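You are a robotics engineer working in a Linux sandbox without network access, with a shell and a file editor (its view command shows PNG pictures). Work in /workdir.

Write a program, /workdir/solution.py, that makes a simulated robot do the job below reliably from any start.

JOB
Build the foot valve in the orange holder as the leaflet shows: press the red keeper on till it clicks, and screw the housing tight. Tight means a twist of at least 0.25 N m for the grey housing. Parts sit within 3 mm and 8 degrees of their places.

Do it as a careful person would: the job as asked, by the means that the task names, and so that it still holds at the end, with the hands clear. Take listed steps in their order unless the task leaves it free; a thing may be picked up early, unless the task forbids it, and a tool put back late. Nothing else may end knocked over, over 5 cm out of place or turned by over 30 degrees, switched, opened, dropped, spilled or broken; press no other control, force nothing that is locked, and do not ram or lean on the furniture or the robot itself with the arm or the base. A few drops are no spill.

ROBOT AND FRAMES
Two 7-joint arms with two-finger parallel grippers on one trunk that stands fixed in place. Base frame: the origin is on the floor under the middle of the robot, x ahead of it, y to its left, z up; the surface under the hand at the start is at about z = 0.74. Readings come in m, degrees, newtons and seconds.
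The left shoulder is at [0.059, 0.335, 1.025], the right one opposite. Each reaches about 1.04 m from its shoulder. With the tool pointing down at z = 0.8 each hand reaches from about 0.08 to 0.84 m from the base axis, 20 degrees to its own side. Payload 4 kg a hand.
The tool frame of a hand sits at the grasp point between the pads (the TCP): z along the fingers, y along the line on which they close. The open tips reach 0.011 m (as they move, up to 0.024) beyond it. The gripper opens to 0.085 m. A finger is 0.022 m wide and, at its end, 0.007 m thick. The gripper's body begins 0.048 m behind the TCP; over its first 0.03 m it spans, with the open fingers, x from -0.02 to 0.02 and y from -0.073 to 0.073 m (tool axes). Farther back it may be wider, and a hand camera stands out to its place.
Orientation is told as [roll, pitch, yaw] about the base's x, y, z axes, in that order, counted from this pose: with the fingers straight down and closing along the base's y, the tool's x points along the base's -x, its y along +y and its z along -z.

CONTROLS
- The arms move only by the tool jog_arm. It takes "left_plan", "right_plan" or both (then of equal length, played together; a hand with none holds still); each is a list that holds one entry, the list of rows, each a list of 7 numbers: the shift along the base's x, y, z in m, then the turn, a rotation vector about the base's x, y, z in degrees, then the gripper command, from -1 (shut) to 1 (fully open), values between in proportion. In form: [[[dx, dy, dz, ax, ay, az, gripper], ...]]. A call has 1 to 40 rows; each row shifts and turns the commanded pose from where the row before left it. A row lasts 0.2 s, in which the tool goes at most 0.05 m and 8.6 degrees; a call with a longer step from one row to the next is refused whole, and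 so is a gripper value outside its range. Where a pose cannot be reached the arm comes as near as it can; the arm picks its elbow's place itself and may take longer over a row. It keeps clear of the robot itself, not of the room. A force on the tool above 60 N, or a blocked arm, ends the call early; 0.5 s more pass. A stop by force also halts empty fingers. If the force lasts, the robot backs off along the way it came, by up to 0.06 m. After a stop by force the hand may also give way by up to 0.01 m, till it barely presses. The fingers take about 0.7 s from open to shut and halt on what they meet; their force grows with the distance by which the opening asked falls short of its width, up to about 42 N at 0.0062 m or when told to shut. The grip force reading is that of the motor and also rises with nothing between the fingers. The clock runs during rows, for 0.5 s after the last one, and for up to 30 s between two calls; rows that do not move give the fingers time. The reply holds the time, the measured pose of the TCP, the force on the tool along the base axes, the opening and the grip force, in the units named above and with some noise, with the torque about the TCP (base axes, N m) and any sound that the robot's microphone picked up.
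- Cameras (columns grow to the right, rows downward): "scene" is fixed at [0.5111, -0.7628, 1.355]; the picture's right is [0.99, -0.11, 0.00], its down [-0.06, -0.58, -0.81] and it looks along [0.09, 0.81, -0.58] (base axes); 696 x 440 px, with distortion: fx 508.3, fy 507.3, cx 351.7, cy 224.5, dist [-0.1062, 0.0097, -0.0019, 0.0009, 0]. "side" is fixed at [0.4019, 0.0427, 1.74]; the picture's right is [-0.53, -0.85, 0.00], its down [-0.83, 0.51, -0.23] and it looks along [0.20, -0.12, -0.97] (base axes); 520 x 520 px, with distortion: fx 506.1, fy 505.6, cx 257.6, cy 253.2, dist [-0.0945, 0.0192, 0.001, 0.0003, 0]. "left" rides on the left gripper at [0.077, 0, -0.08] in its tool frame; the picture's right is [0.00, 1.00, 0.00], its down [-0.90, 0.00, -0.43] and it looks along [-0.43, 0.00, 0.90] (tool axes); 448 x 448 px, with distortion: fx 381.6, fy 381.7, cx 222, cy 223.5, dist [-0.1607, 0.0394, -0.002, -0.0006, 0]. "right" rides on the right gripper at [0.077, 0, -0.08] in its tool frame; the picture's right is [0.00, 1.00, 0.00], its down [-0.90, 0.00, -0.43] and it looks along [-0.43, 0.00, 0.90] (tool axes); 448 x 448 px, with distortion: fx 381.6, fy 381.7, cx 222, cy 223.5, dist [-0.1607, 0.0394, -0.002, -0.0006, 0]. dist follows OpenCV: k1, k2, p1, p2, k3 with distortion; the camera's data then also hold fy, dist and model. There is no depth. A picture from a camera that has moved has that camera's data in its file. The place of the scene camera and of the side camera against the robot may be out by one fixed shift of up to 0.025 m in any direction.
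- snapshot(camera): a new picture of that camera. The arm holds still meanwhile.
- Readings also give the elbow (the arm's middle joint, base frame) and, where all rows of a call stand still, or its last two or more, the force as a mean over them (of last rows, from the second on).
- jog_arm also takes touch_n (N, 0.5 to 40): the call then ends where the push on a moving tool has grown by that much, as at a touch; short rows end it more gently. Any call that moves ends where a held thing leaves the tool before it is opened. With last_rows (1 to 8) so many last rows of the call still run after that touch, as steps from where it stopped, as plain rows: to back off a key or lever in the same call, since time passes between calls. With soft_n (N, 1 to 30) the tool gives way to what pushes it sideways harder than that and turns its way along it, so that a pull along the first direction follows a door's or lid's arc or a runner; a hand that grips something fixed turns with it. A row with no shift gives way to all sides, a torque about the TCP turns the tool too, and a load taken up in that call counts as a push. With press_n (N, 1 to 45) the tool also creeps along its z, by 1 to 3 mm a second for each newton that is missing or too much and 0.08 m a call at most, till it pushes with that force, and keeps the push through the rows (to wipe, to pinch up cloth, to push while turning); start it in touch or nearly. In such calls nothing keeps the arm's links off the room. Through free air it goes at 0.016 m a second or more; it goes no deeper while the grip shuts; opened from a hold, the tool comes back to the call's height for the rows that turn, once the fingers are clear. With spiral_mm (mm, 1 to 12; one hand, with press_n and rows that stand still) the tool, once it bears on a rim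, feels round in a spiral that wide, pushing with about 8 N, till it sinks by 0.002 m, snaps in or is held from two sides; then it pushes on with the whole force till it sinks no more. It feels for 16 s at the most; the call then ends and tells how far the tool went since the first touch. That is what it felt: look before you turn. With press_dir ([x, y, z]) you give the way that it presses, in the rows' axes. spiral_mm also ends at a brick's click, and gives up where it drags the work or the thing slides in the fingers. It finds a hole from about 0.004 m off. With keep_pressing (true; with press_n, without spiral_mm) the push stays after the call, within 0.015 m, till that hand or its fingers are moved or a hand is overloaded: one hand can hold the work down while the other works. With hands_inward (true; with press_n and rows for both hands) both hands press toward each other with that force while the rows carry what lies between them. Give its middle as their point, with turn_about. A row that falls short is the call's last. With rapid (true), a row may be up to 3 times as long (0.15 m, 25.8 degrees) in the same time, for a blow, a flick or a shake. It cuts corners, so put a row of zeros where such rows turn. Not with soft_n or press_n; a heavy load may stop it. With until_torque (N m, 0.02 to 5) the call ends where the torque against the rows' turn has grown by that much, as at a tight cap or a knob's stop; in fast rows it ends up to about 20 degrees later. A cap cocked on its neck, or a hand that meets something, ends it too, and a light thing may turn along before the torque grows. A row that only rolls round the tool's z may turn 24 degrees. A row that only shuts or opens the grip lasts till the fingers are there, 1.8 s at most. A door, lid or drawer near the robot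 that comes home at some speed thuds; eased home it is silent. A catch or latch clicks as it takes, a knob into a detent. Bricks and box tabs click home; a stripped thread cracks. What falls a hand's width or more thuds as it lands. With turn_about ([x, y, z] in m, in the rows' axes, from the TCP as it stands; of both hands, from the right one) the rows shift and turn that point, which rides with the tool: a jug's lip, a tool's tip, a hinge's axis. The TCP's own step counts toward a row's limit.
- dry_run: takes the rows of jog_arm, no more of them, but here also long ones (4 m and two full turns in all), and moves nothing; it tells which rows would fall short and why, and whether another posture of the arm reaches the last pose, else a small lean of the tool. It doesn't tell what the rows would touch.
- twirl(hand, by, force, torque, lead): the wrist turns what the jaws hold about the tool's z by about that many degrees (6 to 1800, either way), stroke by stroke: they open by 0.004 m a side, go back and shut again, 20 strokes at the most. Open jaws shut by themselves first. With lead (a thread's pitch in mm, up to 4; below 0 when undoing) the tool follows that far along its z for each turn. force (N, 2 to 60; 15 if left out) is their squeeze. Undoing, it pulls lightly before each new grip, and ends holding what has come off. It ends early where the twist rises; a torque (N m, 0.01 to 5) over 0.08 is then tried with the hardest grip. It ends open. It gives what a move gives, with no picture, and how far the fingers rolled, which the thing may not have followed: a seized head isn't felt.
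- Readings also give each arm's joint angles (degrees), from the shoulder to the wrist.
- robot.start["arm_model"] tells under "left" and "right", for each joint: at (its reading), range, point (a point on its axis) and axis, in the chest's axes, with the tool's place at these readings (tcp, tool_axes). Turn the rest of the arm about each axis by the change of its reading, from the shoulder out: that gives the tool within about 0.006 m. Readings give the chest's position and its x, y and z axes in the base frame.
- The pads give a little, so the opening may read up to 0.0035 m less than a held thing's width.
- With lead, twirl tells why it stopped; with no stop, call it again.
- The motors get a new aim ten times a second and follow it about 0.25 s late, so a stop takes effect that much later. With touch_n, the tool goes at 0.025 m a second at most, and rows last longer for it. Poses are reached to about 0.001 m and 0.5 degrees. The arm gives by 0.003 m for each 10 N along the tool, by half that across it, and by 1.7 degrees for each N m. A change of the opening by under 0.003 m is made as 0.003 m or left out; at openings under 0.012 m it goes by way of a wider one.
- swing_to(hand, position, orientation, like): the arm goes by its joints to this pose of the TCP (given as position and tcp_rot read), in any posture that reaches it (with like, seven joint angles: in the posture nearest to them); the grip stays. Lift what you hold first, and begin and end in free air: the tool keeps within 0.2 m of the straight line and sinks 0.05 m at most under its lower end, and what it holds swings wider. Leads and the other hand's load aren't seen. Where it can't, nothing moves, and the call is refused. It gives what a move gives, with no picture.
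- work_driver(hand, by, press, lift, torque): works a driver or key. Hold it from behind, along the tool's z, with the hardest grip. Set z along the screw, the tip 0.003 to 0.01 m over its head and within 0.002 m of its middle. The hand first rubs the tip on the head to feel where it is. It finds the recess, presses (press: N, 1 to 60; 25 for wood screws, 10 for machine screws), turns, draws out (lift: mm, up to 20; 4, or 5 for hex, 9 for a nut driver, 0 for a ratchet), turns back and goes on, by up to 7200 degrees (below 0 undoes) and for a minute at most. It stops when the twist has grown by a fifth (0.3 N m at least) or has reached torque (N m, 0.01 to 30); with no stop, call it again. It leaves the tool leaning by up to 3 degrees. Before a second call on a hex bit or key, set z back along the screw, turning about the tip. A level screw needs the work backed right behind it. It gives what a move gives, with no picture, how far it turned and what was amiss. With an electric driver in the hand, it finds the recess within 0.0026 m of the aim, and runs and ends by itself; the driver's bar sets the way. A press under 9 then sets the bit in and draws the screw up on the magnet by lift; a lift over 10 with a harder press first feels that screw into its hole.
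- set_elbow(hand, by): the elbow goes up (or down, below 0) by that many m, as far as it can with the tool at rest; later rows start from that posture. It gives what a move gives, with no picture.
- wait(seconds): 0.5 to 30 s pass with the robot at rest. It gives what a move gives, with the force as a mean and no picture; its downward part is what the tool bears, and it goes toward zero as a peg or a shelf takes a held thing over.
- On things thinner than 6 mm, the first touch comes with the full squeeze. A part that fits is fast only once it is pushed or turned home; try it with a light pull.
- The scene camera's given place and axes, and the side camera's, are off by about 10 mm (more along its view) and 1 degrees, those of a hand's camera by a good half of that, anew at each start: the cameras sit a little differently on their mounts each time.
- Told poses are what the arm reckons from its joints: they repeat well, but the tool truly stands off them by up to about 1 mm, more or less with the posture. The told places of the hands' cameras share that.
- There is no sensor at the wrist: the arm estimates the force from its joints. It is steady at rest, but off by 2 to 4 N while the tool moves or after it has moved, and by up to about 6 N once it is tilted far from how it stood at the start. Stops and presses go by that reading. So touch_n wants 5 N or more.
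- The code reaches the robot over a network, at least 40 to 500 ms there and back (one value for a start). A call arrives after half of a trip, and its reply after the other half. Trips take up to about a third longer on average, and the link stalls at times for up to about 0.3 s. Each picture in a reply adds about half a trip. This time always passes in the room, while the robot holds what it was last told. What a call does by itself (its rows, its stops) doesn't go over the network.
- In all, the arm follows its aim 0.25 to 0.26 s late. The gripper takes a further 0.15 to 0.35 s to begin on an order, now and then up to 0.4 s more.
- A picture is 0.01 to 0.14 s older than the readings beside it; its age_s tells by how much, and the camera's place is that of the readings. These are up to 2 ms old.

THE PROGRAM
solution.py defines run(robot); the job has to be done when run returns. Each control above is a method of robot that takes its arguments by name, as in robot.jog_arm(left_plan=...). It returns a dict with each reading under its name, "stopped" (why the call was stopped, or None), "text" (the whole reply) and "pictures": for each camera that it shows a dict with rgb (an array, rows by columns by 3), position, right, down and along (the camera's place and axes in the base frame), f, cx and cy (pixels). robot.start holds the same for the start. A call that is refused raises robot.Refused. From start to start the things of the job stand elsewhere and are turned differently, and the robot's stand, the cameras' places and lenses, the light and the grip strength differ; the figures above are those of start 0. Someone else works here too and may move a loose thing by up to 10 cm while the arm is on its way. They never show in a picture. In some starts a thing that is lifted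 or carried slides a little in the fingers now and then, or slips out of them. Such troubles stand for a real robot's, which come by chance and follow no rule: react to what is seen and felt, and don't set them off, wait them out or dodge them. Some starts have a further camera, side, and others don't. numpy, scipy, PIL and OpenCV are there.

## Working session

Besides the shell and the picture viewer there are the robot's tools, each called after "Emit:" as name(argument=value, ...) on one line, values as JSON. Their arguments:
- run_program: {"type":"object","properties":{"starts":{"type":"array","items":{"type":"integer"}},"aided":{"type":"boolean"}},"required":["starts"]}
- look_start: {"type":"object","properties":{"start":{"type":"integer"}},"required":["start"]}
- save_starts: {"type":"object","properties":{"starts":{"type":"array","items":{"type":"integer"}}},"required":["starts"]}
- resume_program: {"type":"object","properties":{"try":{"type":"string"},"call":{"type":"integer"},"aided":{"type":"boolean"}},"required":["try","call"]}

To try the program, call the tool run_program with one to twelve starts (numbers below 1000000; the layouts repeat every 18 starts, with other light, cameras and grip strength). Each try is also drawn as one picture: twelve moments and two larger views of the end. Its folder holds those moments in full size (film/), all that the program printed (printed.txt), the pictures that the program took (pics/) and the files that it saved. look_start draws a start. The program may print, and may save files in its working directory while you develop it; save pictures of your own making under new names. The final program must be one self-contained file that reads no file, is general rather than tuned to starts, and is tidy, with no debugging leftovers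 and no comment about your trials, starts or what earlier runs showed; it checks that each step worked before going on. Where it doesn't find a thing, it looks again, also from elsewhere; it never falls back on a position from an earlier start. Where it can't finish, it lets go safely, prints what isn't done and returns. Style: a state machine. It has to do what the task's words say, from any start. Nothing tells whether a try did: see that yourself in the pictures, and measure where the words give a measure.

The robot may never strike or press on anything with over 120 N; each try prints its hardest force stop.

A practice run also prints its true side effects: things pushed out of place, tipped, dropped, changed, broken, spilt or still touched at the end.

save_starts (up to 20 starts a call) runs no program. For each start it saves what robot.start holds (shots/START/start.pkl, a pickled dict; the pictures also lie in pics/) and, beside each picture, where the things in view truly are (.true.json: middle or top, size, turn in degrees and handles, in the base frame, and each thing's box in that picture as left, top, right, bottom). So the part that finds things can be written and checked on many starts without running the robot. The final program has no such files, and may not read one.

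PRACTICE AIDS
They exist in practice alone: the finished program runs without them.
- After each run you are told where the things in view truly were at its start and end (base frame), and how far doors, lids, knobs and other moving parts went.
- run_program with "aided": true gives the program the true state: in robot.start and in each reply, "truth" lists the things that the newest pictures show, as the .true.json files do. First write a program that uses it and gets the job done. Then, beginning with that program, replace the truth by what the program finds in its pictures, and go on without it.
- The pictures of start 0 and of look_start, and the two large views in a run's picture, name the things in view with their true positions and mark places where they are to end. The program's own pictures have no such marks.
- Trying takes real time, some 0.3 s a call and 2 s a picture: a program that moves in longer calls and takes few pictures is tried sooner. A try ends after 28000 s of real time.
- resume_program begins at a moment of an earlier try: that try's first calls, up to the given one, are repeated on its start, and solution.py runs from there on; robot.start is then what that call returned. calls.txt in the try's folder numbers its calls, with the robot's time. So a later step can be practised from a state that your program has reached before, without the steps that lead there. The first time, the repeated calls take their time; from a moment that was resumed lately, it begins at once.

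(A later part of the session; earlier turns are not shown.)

```bash
cd /workdir && cat dev/p6_job.py
```

```text
# ---------------------------------------------------------------- the job

SQUEEZE = 4.5 * MM                # how far under a part's width the fingers are told to go
PRESSES = (28, 38, 45)            # N on the keeper, till it clicks
TORQUE, THREAD_PITCH = 0.4, 2.0
PROBES = ((0, 0), (0, 0), (1, 0), (-1, 0), (0, 1), (0, -1), (2, 0), (-2, 0))
STATIONS = ((0.44, 0.33, -25), (0.67, 0.33, -25), (0.67, 0.1, -25), (0.44, 0.1, -25))      # x, y and lean
OUTSKIRTS = ((0.36, 0.08, 0), (0.36, 0.28, 0), (0.36, 0.48, 0), (0.46, 0.52, -25), (0.67, 0.52, -25))
UPRIGHT = 7                       # degrees by which a part in its place may lean
PATIENCE = 20                     # setbacks and changes of grip that one part may take


class State(Enum):
    SURVEY = auto()
    CALIBRATE = auto()
    TAKE_STOCK = auto()
    LOCATE = auto()
    PICK = auto()
    SET_DOWN = auto()
    INSERT = auto()
    SCREW = auto()
    INSPECT = auto()
    CLICK = auto()
    NEXT_PART = auto()
    LOSE = auto()
    RECOVER = auto()
    FINISH = auto()
    END = auto()


class Job:
    """The state machine. Each state is the method of its name, which returns the next state."""

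    def __init__(self, robot):
        self.bench = Bench()
        self.setbacks = (Setback, robot.Refused, ValueError, ArithmeticError, cv2.error)
        self.hands = [Hand(robot, name) for name in ('left', 'right')]
        self.todo, self.state = list(PARTS), State.SURVEY
        self.surveys, self.views = 0, []
        self.grasp, self.trying = None, None
        self.detours, self.misses, self.vain_picks = 0, 0, 0
        self.threaded, self.tight = False, False

    @property
    def part(self):
        return self.todo[0]

    def run(self):
        while self.state is not State.END:
            self.trying = None
            try:
                self.state = getattr(self, self.state.name.lower())()
            except self.setbacks as setback:
                self.state = self.after(setback)
            if self.detours > PATIENCE and self.state is not State.END:
                self.state = State.FINISH

    def after(self, setback):
        print(f'Setback with the {self.part.name}: {setback}')
        self.detours += 1
        slipped = isinstance(setback, Slipped) and self.grasp
        if self.trying and (self.state is State.PICK or not slipped):
            hand, pose = self.trying
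            hand.failed.append(pose)
        if self.state is State.PICK and self.part in self.bench.loose:
            self.vain_picks += 1
            if self.vain_picks % 4 == 0:
                self.bench.refute(self.part)
        return State.LOSE if slipped else State.RECOVER

    def planner(self):
        return Planner(self.bench, self.hands, self.part)

    # ------------------------------------------------------------ moving and looking

    def carries(self, hand):
        return self.grasp is not None and self.grasp.hand is hand

    def load(self, hand):
        """Points, in tool axes, that bound the hand and what it holds."""
        points = corners(hand_boxes(min(hand.asked, hand.opening), max(hand.asked, hand.opening))).reshape(-1, 3)
        return np.vstack([points, self.grasp.hold(self.part.shape.skin)]) if self.carries(hand) else points

    def aloft(self, hand, pose):
        low = self.carries(hand) and all(part in self.bench.loose for part in self.todo[1:])
        return self.bench.aloft(pose, self.load(hand), low)

    def lift_clear(self, hand):
        clear = self.aloft(hand, hand.aim)
        hand.rise(0.015, 5 * MM)
        hand.rise(max(0, clear.p[2] - hand.aim.p[2]), 0.012)

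    def go(self, hand, goal):
        """Go to the goal over everything, by way of a fresh posture if the arm can't do so as it is."""
        step = 0.035 if not self.carries(hand) else 0.012 if self.grasp.grip.light else 0.025
        aloft = functools.partial(self.aloft, hand)
        poses = hand.route(goal, aloft, step)
        hindrance = hand.hindrance(poses)
        if hindrance and ('another posture' in hindrance or not self.carries(hand)):
            hand.follow(poses[:1], step)
            hand.rise(max(0, hand.home.p[2] - hand.aim.p[2]), step)
            hand.swing(hand.home)
            poses = hand.route(goal, aloft, step)
            hindrance = hand.hindrance(poses)
        if hindrance:
            raise Setback(f'the {hand.name} arm does not reach')
        hand.follow(poses, step)

    def travel(self, hand, goal):
        for other in self.hands:
            if other is not hand and np.linalg.norm(other.aim.p - other.home.p) > 0.02:
                self.go(other, other.home)
        self.go(hand, goal)

    def vantage(self, hands, point, distance, used=()):
        """A hand and a pose from which its camera sees the point, in another way than from the used ones."""
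        options, cover = [], [item for item in self.bench.cover()
                              if np.linalg.norm((item[0].shape.middle(item[1]) - point)[:2]) > 0.02]
        for hand, yaw, lean in itertools.product(hands, range(0, 360, 30), (25, 10, 0, -15, -30)):
            pose = tool_pose(point, yaw, lean)
            camera = pose @ hand.mount
            pose = pose.moved(point - distance * camera.axis - camera.p)
            lift = self.aloft(hand, pose).p - pose.p
            pose = pose.moved(camera.axis * lift[2] / camera.axis[2])
            strain = max(hand.strain(pose), 0.8)
            if strain < 0.95 and self.bench.before_leaflet(pose(self.load(hand))) > 0.02:
                novelty = min([2] + [min(1, angle(camera.axis, (other @ hand.mount).axis) / 35)
                                     + min(1, np.linalg.norm(rotvec(pose.R @ other.R.T)) / 120) for other in used])
                cost = (2 * strain + abs(lean) / 100 + hand.reluctance(pose) + np.linalg.norm(pose.p - hand.aim.p)
                        + hidden(point[None], pose(hand.mount.p), cover)[0] - novelty)
                options.append((cost, hand, pose))
        if not options:
            raise Setback('there is no way to look at it')
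        return min(options, key=lambda item: item[0])[1:]

    def study(self, point, distance, used=()):
        """Two views of the point from places side by side."""
        hand, pose = self.trying = self.vantage(self.hands, point, distance, used)
        self.travel(hand, pose)
        first = hand.look()
        sides = [pose.moved(side * 0.38 * distance * pose.R[:, 1]) for side in (1, -1)]
        self.go(hand, hand.within_reach(self.aloft(hand, min(sides, key=hand.strain))))
        self.trying = None
        return [first, hand.look()]

    def check_hold(self, view, felt=False):
        """See how the part sits between the fingers. False where it is only felt there."""
        grasp = self.grasp
        score, hold = in_hand(self.part, grasp.hold, grasp.grip, view, felt)
        if score < LIKELY:
            grasp.hand.jog([STILL])
        if not grasp.hand.pinches and (score < LIKELY or not grasp.grip.light):
            raise Slipped('it is not between the fingers')
        if score >= LIKELY:
            self.grasp = grasp._replace(hold=hold)
        return score > 0.7 * LIKELY

    def let_go(self):
        grasp, self.grasp = self.grasp, None
        grasp.hand.grip(max(grasp.opening, grasp.hand.opening + 8 * MM))
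        self.lift_clear(grasp.hand)

    # ------------------------------------------------------------ getting to know the bench

    def survey(self):
        """Photograph the table; each further time also its outskirts, and from somewhat other places."""
        stations = STATIONS + OUTSKIRTS if self.surveys else STATIONS
        shift = np.array([(0, 0, 0), (-0.02, -0.04, -0.02), (0.02, 0.04, 0.02)][self.surveys % 3])
        for hand in self.hands:
            if self.surveys:
                self.travel(hand, hand.home)
            hand.swing(hand.home)
        self.surveys, self.views = self.surveys + 1, []
        for hand, (x, y, lean) in itertools.product(self.hands, stations):
            self.travel(hand, hand.within_reach(tool_pose([x, hand.side * y, 1.0] + shift, 180, lean)))
            self.views.append((hand, hand.look()))
        return State.TAKE_STOCK if self.bench.built else State.CALIBRATE

    def calibrate(self):
        """Find the holder, and from several views of it how each camera really sits on its hand."""
        views = [view for hand, view in self.views]
        self.bench.leaflet = find_leaflet(views)
        sighted = [(rating(HOLDER, pose, [view]), pose) for view in views if (pose := self.bench.find(HOLDER, [view]))]
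        if not sighted:
            raise Setback('the holder is not found')
        holder = best_of(sighted)[1]
        own = {hand: [view for owner, view in self.views if owner is hand] for hand in self.hands}
        for hand in self.hands:
            used = []
            for distance in (0.19, 0.19, 0.26, 0.19, 0.26):
                self.trying = self.vantage([hand], holder.p, distance, used)
                used.append(self.trying[1])
                self.travel(hand, used[-1])
                own[hand].append(hand.look())
        holder, mounts = calibrate(holder, list(own.values()))
        for hand, mount in zip(self.hands, mounts):
            hand.mount = mount
            if rating(HOLDER, holder, [view.remounted(mount) for view in own[hand]]) < LIKELY:
                raise Setback(f'the {hand.name} camera does not agree on where the holder is')
        self.bench.built[HOLDER] = holder
        return State.TAKE_STOCK

    def take_stock(self):
        """Find the loose parts in the survey's pictures."""
        self.bench.find_all(self.todo, [view.remounted(hand.mount) for hand, view in self.views])
        if self.part not in self.bench.loose:
            self.bench.refuted.clear()
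            self.detours += 2
            raise Setback('it is not found')
        return State.LOCATE

    def locate(self):
        """Look closely at the part, and farther round if it is not where it was."""
        part, bench = self.part, self.bench
        if part not in bench.loose:
            return State.SURVEY
        point, used = part.shape.middle(bench.loose[part]), []
        for _ in range(4):
            views = self.study(point, 0.3 if used else 0.21, used)
            if pose := bench.find(part, views, astray=self.detours > 0):
                bench.note(part, pose)
                point, former = part.shape.middle(pose), point
                if not used and np.linalg.norm(point - former) < 0.02:
                    return State.PICK
            elif used:
                break
            used = [] if pose else [views[0].tool]
        bench.refute(part)
        raise Setback('it is not where it seemed to be')

    # ------------------------------------------------------------ handling a part

    def pick(self):
        """Go over the part, see that it is still there, and take it."""
        part, bench = self.part, self.bench
        rest, grasp = bench.loose[part], self.planner().pick()
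        if not grasp:
            raise Setback('there is no way to take it')
        hand, tool = self.trying = grasp.hand, grasp.tool(rest)
        hand.grip(grasp.opening)
        height = rest(part.shape.skin)[:, 2].max() + 0.02 - tool(self.load(hand))[:, 2].min()
        self.travel(hand, hand.within_reach(tool.moved(UP * height)))
        view, cover = hand.look(), bench.cover(part)
        score, seen = confirm(part, Trace(view, part, rest, cover).search(2 * MM, UP)[1], [view], cover)
        if score < 0.8 * LIKELY or np.linalg.norm(part.shape.middle(seen) - part.shape.middle(rest)) > 5 * MM:
            raise Setback('it is not where it was')
        rest = bench.loose[part] = seen if angle(seen.axis, rest.axis) < 20 else rest
        tool = grasp.tool(rest)
        hand.follow([tool.moved(UP * (height - 0.012))], 0.01)
        hand.sink(height - 0.012)
        if hand.tool.p[2] > tool.p[2] + 2 * MM:
            raise Setback('the fingers met something on the way to it')
        self.close_on(grasp)
        hold = hand.tool.inverse() @ rest
        self.grasp = grasp._replace(hold=hold.moved(Y * (grasp.hold.p[1] - hold.p[1])))
        del bench.loose[part]
        self.misses, self.vain_picks = 0, 0
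        if part is HOUSING and bench.on_valve(rest.p) and (self.threaded or angle(rest.axis, UP) < UPRIGHT):
            return State.SCREW
        self.lift_clear(hand)
        return State.INSERT if self.check_hold(hand.look()) else State.SET_DOWN

    def close_on(self, grasp):
        """Shut the fingers on the part. A light grip only lasts across a part's narrowest width."""
        hand, width, rest = grasp.hand, grasp.grip.width * MM, self.bench.loose[self.part]
        if grasp.grip.light:
            poses = [rest.moved(0, rest.axis * spin) @ rest.inverse() @ hand.aim for spin in range(-15, 15, 5)]
            hand.feel_narrowest(poses, width - 3.5 * MM)
            held = hand.ease_grip()
        elif grasp.grip in self.part.grips:
            hand.grip(width - SQUEEZE)
            held = -3 * MM < hand.opening - width < 2 * MM
        else:
            hand.grip(0)
            held = hand.opening > 2.5 * MM
        if not held:
            hand.grip(grasp.opening)
            raise Setback('the fingers get no hold on it')

    def set_down(self):
        """Put the held part on a clear spot, from where it can be taken anew."""
        hand, part = self.grasp.hand, self.part
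        tool = self.planner().setting_down(self.grasp)[1]
        if not tool:
            raise Setback('there is no way to put it down')
        self.trying, bottom = (hand, tool), tool(self.load(hand))[:, 2].min()
        self.travel(hand, tool.moved(0.03 * UP))
        margin = 6 * MM if self.check_hold(hand.look()) else 0.025
        held = tool @ self.grasp.hold
        if angle(held.axis, UP) < 10:
            tool = self.grasp.tool(Pose(held.p, align(held.axis, UP) @ held.R))
        tool = tool.moved(UP * (bottom - tool(self.load(hand))[:, 2].min()))
        hand.follow([tool.moved(UP * margin)], 0.01)
        hand.sink(margin + 4 * MM, step=2 * MM)
        self.bench.loose[part] = hand.tool @ self.grasp.hold
        self.bench.refuted.clear()
        self.detours += 1
        self.let_go()
        return State.LOCATE

    def lookout(self, tool):
        """A pose over the fitting pose from which the camera sees both the held part and its place."""
        hand, part, base = self.grasp.hand, self.part, self.part.fit.base
        points = self.bench.built[base](base.shape.skin)
        points = points[points[:, 2] > points[:, 2].max() - 8 * MM]
        tool = tool.moved(UP * (self.aloft(hand, tool).p[2] - tool.p[2]))
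        across = tool.R[:, 1]
        poses = [hand.within_reach(tool.moved(ahead * cross(UP, across) + aside * across))
                 for ahead, aside in itertools.product((0, -0.015, -0.03, -0.045, 0.03), (0, 0.03, -0.03))]

        def merit(pose):
            view = self.views[0][1].placed(pose, hand.opening, hand.mount)
            seen = view.shows(points) & ~hidden(points, view.camera.p, [(part, pose @ self.grasp.hold)])
            return seen.mean() - 4 * np.linalg.norm(pose.p - tool.p)

        return max(poses, key=merit)

    def aim(self, view):
        """The tool pose at which the held part meets its place, by a picture that shows them both."""
        hand, part, bench, fit = self.grasp.hand, self.part, self.bench, self.part.fit
        held, known = hand.tool @ self.grasp.hold, bench.built[fit.base]
        base = refine(fit.base, known, [view], bench.cover(fit.base) + [(part, held)], place=1.5,
                      tilt=1 if fit.base is SEAT else 0.01)
        entry = base @ known.inverse() @ bench.place_of(part, fit.entry)
        axes = align(held.axis, UP) @ held.R
        if part.keyed:
            axes = turn(UP, wrap(heading(entry.R[:, 0]) - heading(axes[:, 0]), 60)) @ axes
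        ahead, aside = np.array(PROBES[self.misses]) * MM
        across = hand.tool.R[:, 1]
        return self.grasp.tool(Pose(entry.p + ahead * cross(UP, across) + aside * across, axes))

    def insert(self):
        """Hold the part over its place, measure the one against the other, and lower it in."""
        hand, part, bench, fit = self.grasp.hand, self.part, self.bench, self.part.fit
        tool = self.planner().fitting(self.grasp)[1]
        if not tool or self.misses >= (3 if part.keyed else len(PROBES)):
            return State.SET_DOWN
        self.trying = hand, tool
        self.travel(hand, self.lookout(tool))
        view = hand.look()
        if not self.check_hold(view, felt=self.misses > 0):
            return State.SET_DOWN
        tool = self.aim(view)
        over = tool.moved(UP * (hand.aim.p[2] - tool.p[2]))
        start = max(5 * MM, 3 * MM + (tool @ self.grasp.hold).p[2] - tool(self.load(hand))[:, 2].min())
        hand.follow([hand.within_reach(over), tool.moved(UP * start)], 0.01)
        if not hand.sink(start + 4 * MM, step=MM):
            hand.sink((fit.entry - fit.home - 1) * MM, step=2 * MM)
        held = hand.tool @ self.grasp.hold
        if held.p[2] > bench.place_of(part, fit.engaged).p[2]:
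            error = bench.place_of(part, fit.entry - 0.8).p[2] - held.p[2]
            if abs(error) < 2.5 * MM:
                self.grasp = self.grasp._replace(hold=hand.tool.inverse() @ held.moved(UP * error / 2))
            self.misses += 1
            self.lift_clear(hand)
            return State.INSERT
        if part is HOUSING:
            return State.SCREW
        bench.built[part] = bench.place_of(part, fit.home)
        self.let_go()
        return State.INSPECT

    def screw(self):
        """Turn the housing down its thread till it resists with the full torque, twice over."""
        (hand, _, grip, _, opening), bench, fit = self.grasp, self.bench, HOUSING.fit
        self.grasp, self.threaded, self.tight, stops = None, True, False, 0
        bench.built[HOUSING] = bench.place_of(HOUSING, fit.home)
        neck = bench.place_of(HOUSING, fit.entry + grip.height - grip.depth)
        slid = hand.tool.p[2] - fingertip(grip.width * MM) - neck.p[2]
        if slid > 3 * MM:
            hand.grip(opening)
            hand.sink(slid)
        for _ in range(6):
            stops = stops + 1 if hand.twirl(1080, THREAD_PITCH, TORQUE) else 0
            self.tight = stops == 2
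            if self.tight or hand.opening < grip.width * MM / 2:
                break
        hand.grip(opening)
        self.lift_clear(hand)
        return State.INSPECT

    def inspect(self):
        """See that the part sits in its place; look from elsewhere too before saying that it doesn't."""
        part, bench, fit, used = self.part, self.bench, self.part.fit, []
        home, cover = bench.place_of(part, fit.home), bench.cover(part)
        for _ in range(2):
            views = self.study(part.shape.middle(home), 0.19, used)
            used.append(views[0].tool)
            guess = max((bench.place_of(part, height) for height in np.arange(fit.home, fit.entry + 2, 2)),
                        key=lambda pose: rating(part, pose, views, cover, MM))
            pose = refine(part, guess, views, cover, place=1, height=1.5, tilt=3)
            middle = part.shape.middle(pose)
            stands = rating(part, pose, views, cover) > SURE and angle(pose.axis, UP) < UPRIGHT
            if stands and part is HOUSING and not self.tight:
                break
            if stands and np.abs(middle - part.shape.middle(home)).max() < 2.9 * MM:
                bench.built[part] = Pose([*middle[:2], home.p[2]], align(pose.axis, UP) @ pose.R)
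                return State.CLICK if part is KEEPER else State.NEXT_PART
        del bench.built[part]
        bench.loose[part] = pose
        if stands and part is HOUSING:
            self.detours += 2
            return State.PICK
        raise Setback('it is not fast in its place')

    def click(self):
        """Press the keeper home with the shut fingertips."""
        top = self.bench.built[KEEPER](UP * KEEPER.shape.height)
        tools = [tool_pose(top + UP * fingertip(0), yaw) for yaw in range(0, 360, 30)]
        hand, tool = self.trying = min(itertools.product(self.hands, tools), key=lambda item: (
            item[0].effort(item[1]) + item[0].reluctance(item[1]) + item[0].strain(item[1])))
        hand.grip(0)
        self.travel(hand, tool.moved(8 * MM * UP))
        hand.sink(0.014, step=2 * MM)
        for force in PRESSES:
            hand.jog([STILL] * 8, press_n=force)
            if clicked := any('snap' in each.heard for each in self.hands):
                break
        hand.back_off()
        self.lift_clear(hand)
        if not clicked:
            raise Setback('it does not click')
        return State.NEXT_PART

    def next_part(self):
        self.todo.pop(0)
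        self.detours, self.vain_picks, self.bench.refuted = 0, 0, []
        for hand in self.hands:
            hand.heard, hand.failed = '', []
        return State.LOCATE if self.todo else State.FINISH

    # ------------------------------------------------------------ trouble, and the end

    def lose(self):
        """After a slip, open the fingers and note where the part will be. It may have fallen into its place."""
        grasp, part, bench = self.grasp, self.part, self.bench
        grasp.hand.jog([STILL] * 2)
        if not grasp.hand.pinches:
            self.grasp, bench.refuted = None, []
            place = part.shape.middle(grasp.hand.tool @ grasp.hold)
            if bench.on_valve(place):
                bench.built[part] = bench.place_of(part, part.fit.home)
            else:
                bench.loose[part] = part.shape.resting(place, TABLE)
            grasp.hand.grip(grasp.opening)
        return State.RECOVER

    def recover(self):
        """Get the hands clear, and take the work up where things now stand."""
        for hand in self.hands:
            if self.aloft(hand, hand.aim).p[2] > hand.aim.p[2] + 5 * MM:
                self.lift_clear(hand)
        if self.grasp:
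            return State.INSERT if self.check_hold(self.grasp.hand.look()) and self.detours % 2 else State.SET_DOWN
        return State.INSPECT if self.part in self.bench.built else State.LOCATE

    def put_away(self):
        """Set a held part down on a clear spot; where that fails, lower it where it is till it touches."""
        try:
            self.set_down()
        except self.setbacks:
            if self.grasp:
                hand = self.grasp.hand
                hand.sink(hand.aim(self.load(hand))[:, 2].min() - TABLE)
                self.let_go()

    def finish(self):
        """Leave nothing in the hands, move them away and tell how far the job has got."""
        steps = [self.put_away] if self.grasp else []
        for step in steps + [functools.partial(self.go, hand, hand.home) for hand in self.hands]:
            try:
                step()
            except self.setbacks as setback:
                print(f'Setback while clearing away: {setback}')
        if self.todo:
            print('Not done: ' + ', '.join(part.name for part in self.todo))
        else:
            print('The foot valve is built: the keeper has clicked and the housing is tight.')
        return State.END


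def run(robot):
    Job(robot).run()
```

```bash
cd /workdir && cat dev/p4_hand.py dev/hooks.py
```

```text
# ---------------------------------------------------------------- the arms

OPEN = 0.085
UPPER_ARM, FOREARM, WRIST = 0.42, 0.315, 0.3095
NEAREST, FARTHEST, ACROSS = 0.29, 0.724, 0.57      # how far the wrist may be from the shoulder
EASY_POSTURE = [-10, 25, -40, 85, 15, 80, 0]
STILL = [0.0] * 6


class Setback(Exception):
    """A step has not worked out."""


class Slipped(Setback):
    """The held part has left the fingers."""


def hand_boxes(closed, opened):
    """The room that a hand takes as it goes between two openings: boxes in tool axes, for y >= 0."""
    inner, outer, tip = closed / 2, opened / 2, fingertip(closed)
    return np.array([
        ([-0.011, inner, -0.020], [0.011, outer + 0.008, tip]),
        ([-0.011, inner, -0.020], [0.011, outer + 0.014, tip - 0.004]),
        ([-0.020, inner, -0.050], [0.020, outer + 0.028, tip - 0.032]),
        ([-0.023, -1.000, -0.080], [0.023, 0.076, -0.046]),
        ([-0.050, -1.000, -0.360], [0.050, 0.055, -0.075]),
        ([-0.078, -1.000, -0.135], [0.000, 0.030, -0.088]),
        ([0.000, -1.000, -0.200], [0.108, 0.030, -0.066])])


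def corners(boxes):
    """For each of a hand's boxes, its corners on both sides and those in the middle."""
    return np.array([list(itertools.product(xs, (-ys[1], 0, ys[1]), zs)) for xs, ys, zs in boxes.transpose(0, 2, 1)])


def gaps(boxes, points):
    """For each of a hand's boxes, the distance to the nearest of the points (in tool axes)."""
    points = np.c_[points[:, 0], np.abs(points[:, 1]), points[:, 2]][:, None]
    outside = np.maximum(np.maximum(boxes[:, 0] - points, points - boxes[:, 1]), 0)
    return np.linalg.norm(outside, axis=2).min(0, initial=1.0)


class Hand:
    """One arm with its gripper and camera. It keeps track of the pose that it was last told."""

    def __init__(self, robot, name):
        self.robot, self.name, self.mount = robot, name, CAMERA_MOUNT
        chest = Pose(robot.start['chest position'], np.array(robot.start['chest axes']).T)
        self.shoulder = chest(np.array(robot.start['arm_model'][name]['point'][1]))
        self.side = np.sign(self.shoulder[1])
        self.home = tool_pose([0.36, self.side * 0.48, 1.0], 180)
        self.asked, self.heard, self.failed = OPEN, '', []
        self.read(robot.start, fresh=True)

    def read(self, reply, fresh=False):
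        name = self.name
        axes = Rotation.from_euler('xyz', reply[name + '_tcp_rot'], degrees=True).as_matrix()
        self.tool = Pose(reply[name + '_position'], axes @ POINTING_DOWN)
        self.opening, self.squeeze = reply[name + '_grip_width'], reply[name + '_finger_force']
        self.force, self.roll = np.array(reply[name + '_ft_force']), reply[name + '_joint angles'][6]
        self.heard += reply.get('heard') or ''
        if fresh:
            self.aim, self.readings = self.tool, 1
        if 'left the tool' in (reply.get('stopped') or ''):
            raise Slipped('it slipped from the fingers')
        return reply

    @property
    def pinches(self):
        return self.opening > self.asked + 1.5 * MM

    def look(self):
        picture = self.robot.snapshot(camera=self.name)['pictures'][self.name]
        return View(picture, self.tool, self.opening, self.mount)

    def angles(self, pose, roll=0.0):
        """A pose's yaw, lean and bank, the yaw counted the way round that the wrist can go."""
        about = heading(pose.p - self.shoulder) + 180 - self.side * roll
        yaw = about + wrap(heading(pose.R[:, 1]) - 90 - about)
        return np.array([yaw, heading(-pose.R[2, ::-2]), 90 - angle(pose.R[:, 1], UP)])

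    def strain(self, pose):
        """How near the pose takes the arm, elbow up, to its limits; from 1 on it is out of reach."""
        span = pose.p - WRIST * pose.axis - self.shoulder
        length = np.linalg.norm(span)
        if not NEAREST < length < FARTHEST or self.side * span[1] < -ACROSS:
            return math.inf
        slant = math.acos((length ** 2 + FOREARM ** 2 - UPPER_ARM ** 2) / (2 * length * FOREARM))
        elbow_hinge = cross(UP, span) / math.hypot(*span[:2])
        forearm = (math.cos(slant) * span + math.sin(slant) * cross(elbow_hinge, span)) / length
        wrist_hinge = cross(forearm, pose.axis)
        return max((length - 0.5) / (FARTHEST - 0.5), (0.5 - length) / (0.5 - NEAREST),
                   angle(wrist_hinge, elbow_hinge) / 105, abs(angle(forearm, pose.axis) - 68) / 46,
                   angle(wrist_hinge, -pose.R[:, 1]) / 182)

    def effort(self, pose):
        """A cost for working at a pose and just over it; infinite where that is out of reach."""
        strain = max(self.strain(pose), self.strain(pose.moved(0.06 * UP)))
        return math.inf if strain > 0.985 else 4 * max(strain - 0.85, 0) + angle(pose.axis, -UP) / 25

    def reluctance(self, pose):
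        """A cost for the turn from where the hand is to the pose, and for each like pose that has failed."""
        failures = sum(np.linalg.norm(pose.p - other.p) < 0.04 and np.trace(pose.R @ other.R.T) > 2.8
                       for other in self.failed)
        return np.abs(self.angles(pose) - self.angles(self.aim, self.roll)).max() / 500 + 2 * failures

    def within_reach(self, pose):
        """The pose, shifted level toward the shoulder or away from it as far as the arm needs."""
        span = pose.p - WRIST * pose.axis - self.shoulder
        least, most = (math.sqrt(max(length ** 2 - span[2] ** 2, 0)) for length in (NEAREST, FARTHEST))
        flat = span * [1, 1, 0]
        return pose.moved(unit(flat) * np.clip(np.linalg.norm(flat), max(least, 0.15), most) - flat)

    def route(self, goal, aloft, step):
        """Poses that lead to the goal: up, across through the free air that aloft(pose) gives, and down.

        The tool straightens up while it turns far, or the wrist would flip over.
        """
        start, first, last = self.aim.p, self.angles(self.aim, self.roll), self.angles(goal)
        count = math.ceil(max(np.abs(last - first).max() / 7, np.linalg.norm(goal.p - start) / step / 0.9, 1))
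        poses = []
        for share in np.linspace(0, 1, count + 1):
            place, turned = start + share * (goal.p - start), first + share * (last - first)
            place[2] = min(place[2], max(start[2], goal.p[2] - 2 * (1 - share) * count * step))
            turned[1] *= 1 - min(1, min(share, 1 - share) * abs(last[0] - first[0]) / 50)
            poses.append(aloft(tool_pose(place, *turned)))
        heights = [max(pose.p[2] for pose in poses[max(k - 1, 0):k + 2]) for k in range(count + 1)]
        return [self.within_reach(Pose([*pose.p[:2], z], pose.R)) for pose, z in zip(poses, heights)] + [goal]

    def rows(self, poses, step, turning=8):
        rows = []
        for a, b in zip([self.aim] + poses, poses):
            shift, spin = b.p - a.p, rotvec(b.R @ a.R.T)
            count = math.ceil(max(np.linalg.norm(shift) / step, np.linalg.norm(spin) / turning) - 1e-6)
            rows += [[*(shift / max(count, 1)), *(spin / max(count, 1))]] * count
        return rows

    def plan(self, rows):
        grip = float(np.clip(2 * self.asked / OPEN - 1, -1, 1))
        return {self.name + '_plan': [[[*map(float, row), grip] for row in rows]]}

    def hindrance(self, poses):
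        """What the robot says against going through the poses, or '' where it can do so."""
        text = self.robot.dry_run(**self.plan(self.rows(poses[:-2:4] + poses[-2:], 1, 180) or [STILL]))['text']
        return text if 'fall short' in text else ''

    def jog(self, rows, **options):
        """Play the rows; the reply tells whether they were stopped."""
        for first in range(0, len(rows), 40):
            batch = rows[first:first + 40]
            reply = self.robot.jog_arm(**self.plan(batch), **options)
            self.read(reply, fresh=bool(reply['stopped']) or 'press_n' in options)
            if reply['stopped'] or 'press_n' in options:
                break
            for row in batch:
                self.aim = self.aim.moved(row[:3], row[3:])
        return reply

    def follow(self, poses, step=0.035):
        """Go through the poses; each reading at their end makes the commanded pose better known."""
        stopped = self.jog(self.rows(poses, step) + [STILL])['stopped']
        miss, twist = self.tool.p - self.aim.p, rotvec(self.tool.R @ self.aim.R.T)
        if stopped or np.linalg.norm(miss) > 4 * MM or np.linalg.norm(twist) > 3:
            self.aim, self.readings = self.tool, 1
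            raise Setback(f'the {self.name} arm was held up')
        self.readings += 1
        share = max(0.15, 1 / self.readings)
        self.aim = self.aim.moved(share * miss, share * twist)

    def rise(self, height, step=0.02):
        self.follow([self.within_reach(self.aim.moved(UP * height))], step)

    def sink(self, depth, step=3 * MM):
        """Go straight down by that much, slowly. True where a touch has ended the move."""
        return bool(self.jog(self.rows([self.aim.moved(-UP * depth)], step) + [STILL], touch_n=7)['stopped'])

    def back_off(self):
        """Rise out of a press, in which the arm has given way, and take the pose anew."""
        self.read(self.jog([[0, 0, 5 * MM, 0, 0, 0]] * 6 + [STILL]), fresh=True)

    def swing(self, goal):
        """Go by the joints, through free air, to an easy posture at the goal."""
        orientation = Rotation.from_matrix(goal.R @ POINTING_DOWN).as_euler('xyz', degrees=True)
        self.read(self.robot.swing_to(hand=self.name, position=goal.p.tolist(),
                                      orientation=orientation.tolist(), like=EASY_POSTURE), fresh=True)

    def grip(self, opening):
        self.asked = min(opening, OPEN)
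        self.jog([STILL] * 4)

    def feel_narrowest(self, poses, opening):
        """Pinch a part that is not quite round from each of the poses, and then from where it is narrowest."""
        def pinch(pose):
            self.grip(opening + 10 * MM)
            self.follow([pose], 0.01)
            self.grip(opening)
            return self.opening, self.squeeze

        pinch(min(poses, key=pinch))

    def ease_grip(self):
        """Find the opening at which the fingers only just hold a soft part. False if there is none."""
        touching = self.opening
        asked = touching - 0.4 * MM
        for _ in range(14):
            self.grip(touching + 4 * MM)
            self.grip(asked)
            if 0.3 <= self.squeeze <= 1.0:
                return True
            asked += math.copysign(0.1 * MM, self.squeeze - 0.6)
        return False

    def twirl(self, degrees, pitch, torque):
        """Turn the held part along its thread. True where the torque has ended the turn."""
        reply = self.robot.twirl(hand=self.name, by=degrees, force=25, torque=torque, lead=pitch)
        return 'rose to the torque' in (self.read(reply, fresh=True)['stopped'] or '')




# ======================= dev hooks
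import pickle, time, traceback, builtins, random
np.set_printoptions(precision=1,suppress=True,linewidth=200)
DROPS0={}; SEED=0; STRAY0={}; SHALLOW=False; RESUME=None; FLIP0={}; UPTO=None
LOG=[]; CUR={'job':None,'calls':0,'t':0,'truth':{},'file':None,'drop':None,'rng':None}
def say(*a): builtins.print(*a,file=CUR['file'],flush=True)
def print(*a):
    say('##',*a)
    if not a[0].startswith('Setback'): builtins.print(a[0][:70])
def _tag():
    j=CUR['job']; return (j.part.name if j.todo else '-')+'/'+j.state.name
class Spy:
    def __init__(s,r): s.r=r; s.start=r.start; s.Refused=r.Refused
    def raw(s,n,**k):
        r=getattr(s.r,n)(**k); CUR['calls']+=1; CUR['t']=r.get('time',CUR['t']); CUR['last']=r
        if n=='snapshot': CUR['pic']=r['pictures'][k['camera']]; CUR['truth']={t['name']:t for t in r.get('truth',[])}
        if r.get('heard'): say('    heard',r['heard'])
        if r.get('stopped') and 'as much as was asked' not in r['stopped']: say('    stop:',r['stopped'][:200],'@',np.array(r['left_position'])*1e3 if 'left_plan' in k or k.get('hand')=='left' else np.array(r['right_position'])*1e3)
        if n=='dry_run' and 'fall short' in r['text']: say('    dry:',r['text'][:260].replace('\n',' '))
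        if n=='twirl': say('    twirl',r.get('fingers rolled'),r[k['hand']+'_position'],r[k['hand']+'_grip_width'])
        if n=='swing_to': say('    swing')
        return r
    def __getattr__(s,n):
        def call(**k):
            j=CUR['job']
            if n=='jog_arm' and j.grasp and CUR['drop'] is not None and j.grasp.hand.name+'_plan' in k and 'touch_n' not in k:
                key=j.grasp.hand.name+'_plan'; rows=k[key][0]
                if CUR['drop']<len(rows):
                    g=rows[0][6]; wide=min(1,2*(j.grasp.hand.opening+0.014)/OPEN-1)
                    s.raw(n,**{key:[(rows[:CUR['drop']]+[r[:6]+[wide] for r in (rows[CUR['drop']:]+[STILL]*4)[:4]])[:40]]})
                    r=dict(s.raw(n,**{key:[[STILL+[wide]]*3]})); CUR['drop']=None
                    say('    FORCED DROP at',np.array(r[key[:-5]+'_position'])*1e3); r['stopped']='forced: left the tool'; return r
                CUR['drop']-=len(rows)
            return s.raw(n,**k)
        return call
def _true(part):
    for n,t in CUR['truth'].items():
        if n.endswith(part.name): return t
def _err(part,pose):
    t=_true(part)
    return '' if not t else 'true %s %s'%(np.array(t['centre'])*1e3,t['tilt']) if pose is None else 'err %s tilt %.0f/%s'%((part.shape.middle(pose)-t['centre'])*1e3,angle(pose.axis,UP),t['tilt'])
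_look=Hand.look
def look(h):
    v=_look(h); j=CUR['job']; p=dict(CUR['pic']); p['rgb']=cv2.imencode('.png',np.ascontiguousarray(p['rgb']))[1]
    LOG.append((_tag(),h.name,p,(h.tool.p,h.tool.R),h.opening,(h.mount.p,h.mount.R),CUR['truth'],
      {k:{a.name:(b.p,b.R) for a,b in d.items()} for k,d in(('built',j.bench.built),('loose',j.bench.loose))},j.grasp and (j.grasp.hold.p,j.grasp.hold.R,j.grasp.grip[:]),
      dict(leaflet=j.bench.leaflet and (j.bench.leaflet.p,j.bench.leaflet.R),strips={k[0].name:(v.p,v.R) for k,v in j.bench.strips.items()},bobbins={k.name:v for k,v in j.bench.bobbins.items()})))
    return v
Hand.look=look
_sink=Hand.sink
def sink(h,depth,**k):
    z=h.aim.p.copy(); r=_sink(h,depth,**k); j=CUR['job']
    say('    sink',r,'went %.1f of %.1f'%((z[2]-h.tool.p[2])*1e3,depth*1e3),'side',(h.tool.p-z)[:2]*1e3,'bottom %.1f'%((h.tool@j.grasp.hold).p[2]*1e3-750) if j.grasp else '','F',h.force); return r
Hand.sink=sink
_follow=Hand.follow
def follow(h,poses,*a,**k):
    try: return _follow(h,poses,*a,**k)
    except Slipped: raise
    except Setback:
        say('    HELD',(h.tool.p-poses[-1].p)*1e3,rotvec(h.tool.R@poses[-1].R.T),'at',h.tool.p*1e3,h.angles(h.tool),'F',h.force,CUR['last'].get(h.name+'_joint angles'),CUR['last']['text'][:150].replace('\n',' ')); raise
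Hand.follow=follow
_inh=in_hand
def in_hand(part,hold,grip,view,felt=False):
    s,h=_inh(part,hold,grip,view,felt); g=UP*grip.height*MM
    say('    in-hand #%d %.2f'%(len(LOG)-1,s),(h(g)-hold(g))*1e3,rotvec(h.R@hold.R.T),_err(part,view.tool@h)); return s,h
_find=Bench.find
def find(b,part,views,**k):
    p=_find(b,part,views,**k)
    if part is not HOLDER: say('    find #%d'%(len(LOG)-1),part.name,p and ('%.2f'%rating(part,p,views,b.cover(part)),np.round(part.shape.middle(p)*1e3).tolist(),round(angle(p.axis,UP))),_err(part,p) if len(views)==2 else '')
    return p
Bench.find=find
_refine=refine
def refine(part,pose,views,cover=(),**k):
    p=_refine(part,pose,views,cover,**k)
    if 'place' in k:
        z=CUR['job'].bench.built[HOLDER]; say('    refine #%d'%(len(LOG)-1),part.name,'%.2f'%rating(part,p,views,cover),'moved',(part.shape.middle(p)-part.shape.middle(pose))*1e3,'at',(p.p-z.p)*1e3,'tilt %.1f'%angle(p.axis,UP),_err(part,p))
    return p
_pick=Planner.pick
def pick(P):
    g=_pick(P)
    if g: say('    plan',g.hand.name,'w',g.grip.width,'' if g.grip in P.part.grips else 'makeshift','open %.0f'%(g.opening*1e3),g.hand.angles(g.tool(P.bench.loose[P.part])),'phi %.0f'%g.lean)
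    return g
Planner.pick=pick
_close=Job.close_on
def close_on(j,g):
    c=CUR['calls']
    try: _close(j,g)
    finally: say('    closed %.1f force %.1f calls %d'%(g.hand.opening*1e3,g.hand.squeeze,CUR['calls']-c))
    name=j.part.name; CUR['drop']=None
    if DROPS.get(name,0)>0 and CUR['rng'].random()<DROPS[name]: CUR['drop']=CUR['rng'].randint(4,32); DROPS[name]-=0.7
Job.close_on=close_on
_insert=Job.insert
def insert(j):
    name=j.part.name; r=CUR['rng']
    if STRAY.get(name,0)>0 and CUR['stray'] and r.random()<STRAY[name]:
        STRAY[name]=0; g=j.grasp; h=g.hand
        for _ in range(50):
            xy=[r.uniform(.30,.36),r.uniform(-.55,.55)] if r.random()<.65 else [r.uniform(.35,.62),r.choice((-1,1))*r.uniform(.48,.58)]
            t=tool_pose([*xy,.8],180+r.uniform(-40,40),h.angles(h.aim)[1]); t=t.moved(UP*(TABLE+.008-t(j.load(h))[:,2].min()))
            if h.effort(t)<math.inf and np.hypot(*(j.bench.obstacles(None)-t.p)[:,:2].T).min()>.09:
                j.travel(h,t); j.let_go(); say('    FORCED stray',t.p*1e3); j.detours+=1
                j.bench.loose[j.part]=j.part.shape.resting(j.bench.built[HOLDER].p-.07*X,TABLE)
                return State.LOCATE
    if j.grasp.lean>100: CUR['flips'][name]=9
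    if name in FLIP0 and j.grasp.lean<30 and CUR['flips'].get(name,0)<3:
        CUR['flips'][name]=CUR['flips'].get(name,0)+1; g=j.grasp; h=g.hand
        for _ in range(400):
            t=tool_pose([r.uniform(.45,.7),r.uniform(-.3,.3),.8],r.uniform(0,360),FLIP0[name]); t=t.moved(UP*(TABLE+.012-t(j.load(h))[:,2].min()))
            if h.strain(t)<.93 and gaps(g.boxes,t.inverse()(Planner(j.bench,j.hands,j.part).obstacles)).min()>.02 and np.hypot(*(j.bench.obstacles(None)-t.p)[:,:2].T).min()>.04 and j.bench.before_leaflet(t(j.load(h)))>.03:
                j.travel(h,t); j.let_go(); say('    FORCED flip',t.p*1e3); j.detours+=1
                j.bench.loose[j.part]=j.part.shape.resting((t@g.hold).p,TABLE)
                return State.LOCATE
    return _insert(j)
Job.insert=insert
_pick2=Job.pick
def pick2(j):
    r=_pick2(j)
    if j.part is HOUSING and r is State.INSERT and j.grasp.grip.width==38 and SHALLOW and not CUR.get('shallow'):
        CUR['shallow']=True; CUR['mode']=CUR['rng'].random()
        g=j.grasp; h=g.hand; d=CUR['rng'].uniform(.008,.017); held=h.tool@g.hold
        h.follow([h.aim.moved(-UP*(held.p[2]-TABLE-.004))],.01); h.sink(.008); held=h.tool@g.hold
        h.grip(g.opening); h.rise(d); h.grip(.038-SQUEEZE); j.grasp=g._replace(hold=h.tool.inverse()@held); j.lift_clear(h); say('    FORCED shallow',d,CUR['mode'])
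    return r
Job.pick=pick2
_twirl=Hand.twirl
def twirl(h,deg,*a):
    if CUR.get('mode',1)<.5:
        CUR['mode']=1; _twirl(h,CUR['rng'].choice((45,400,900)),*a); h.opening=0; say('    FORCED lost grip'); return False
    return _twirl(h,deg,*a)
Hand.twirl=twirl
_grip=Hand.grip
def grip(h,o):
    _grip(h,o)
    if CUR['job'].todo and CUR['job'].part is O_RING and .044<o<.0505: say('      grip %.1f %.1f %.1f yaw %.0f'%(o*1e3,h.opening*1e3,h.squeeze,h.angles(h.tool)[0]))
Hand.grip=grip
def _wrap(name):
    f=getattr(Job,name)
    def g(j):
        say('%s call %d t %.0f cpu %.0f'%(_tag(),CUR['calls'],CUR['t'],time.process_time()))
        r=f(j)
        if name=='calibrate': say('    holder',j.bench.built[HOLDER].p*1e3,*[np.r_[(h.mount.p-CAMERA_MOUNT.p)*1e3,rotvec(h.mount.R@CAMERA_MOUNT.R.T)] for h in j.hands])
        return r
    setattr(Job,name,g)
for _s in State:
    if _s is not State.END: _wrap(_s.name.lower())
def run(robot):
    global DROPS,STRAY
    STRAY=dict(STRAY0); CUR['stray']=True; CUR['flips']={}; CUR['shallow']=False; CUR['mode']=1
    DROPS=dict(DROPS0); LOG.clear(); CUR.update(file=open('trace.txt','w'),calls=0,drop=None,rng=random.Random(int(np.asarray(robot.start.get('pictures',{}).get('left',{}).get('rgb',0)).sum())+SEED))
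    spy=Spy(robot); spy.start=dict(robot.start)
    if RESUME: spy.start.setdefault('arm_model',pickle.load(open('/workdir/shots/0/start.pkl','rb'))['arm_model'])
    j=CUR['job']=Job(spy)
    if RESUME:
        old=pickle.load(open('/workdir/runs/%s/log.pkl'%RESUME[0],'rb')); l=old[RESUME[1]]; N={p.name:p for p in PARTS+(HOLDER,)}; b=j.bench
        b.built={N[n]:Pose(*p) for n,p in l[7]['built'].items()}; b.loose={N[n]:Pose(*p) for n,p in l[7]['loose'].items()}
        b.leaflet=l[9]['leaflet'] and Pose(*l[9]['leaflet']); b.bobbins={N[n]:p for n,p in l[9]['bobbins'].items()}
        b.strips={[k for k in STRIPS if k[0].name==n][0]:Pose(*p) for n,p in l[9]['strips'].items()}
        for h in j.hands: h.mount=Pose(*[o for o in old if o[1]==h.name][-1][5]); h.asked=h.opening
        j.todo=list(PARTS[PARTS.index(N[l[0].split('/')[0]]):]); j.state=State.LOCATE; j.detours=1; j.surveys=1
        j.views=[(j.hands[0],j.hands[0].look())]
    if UPTO: j.todo=j.todo[:[p.name for p in j.todo].index(UPTO)+1]
    try: j.run()
    except Exception: builtins.print('CRASH'); say('CRASH',traceback.format_exc())
    finally: pickle.dump(LOG,open('log.pkl','wb')); CUR['file'].close()
```

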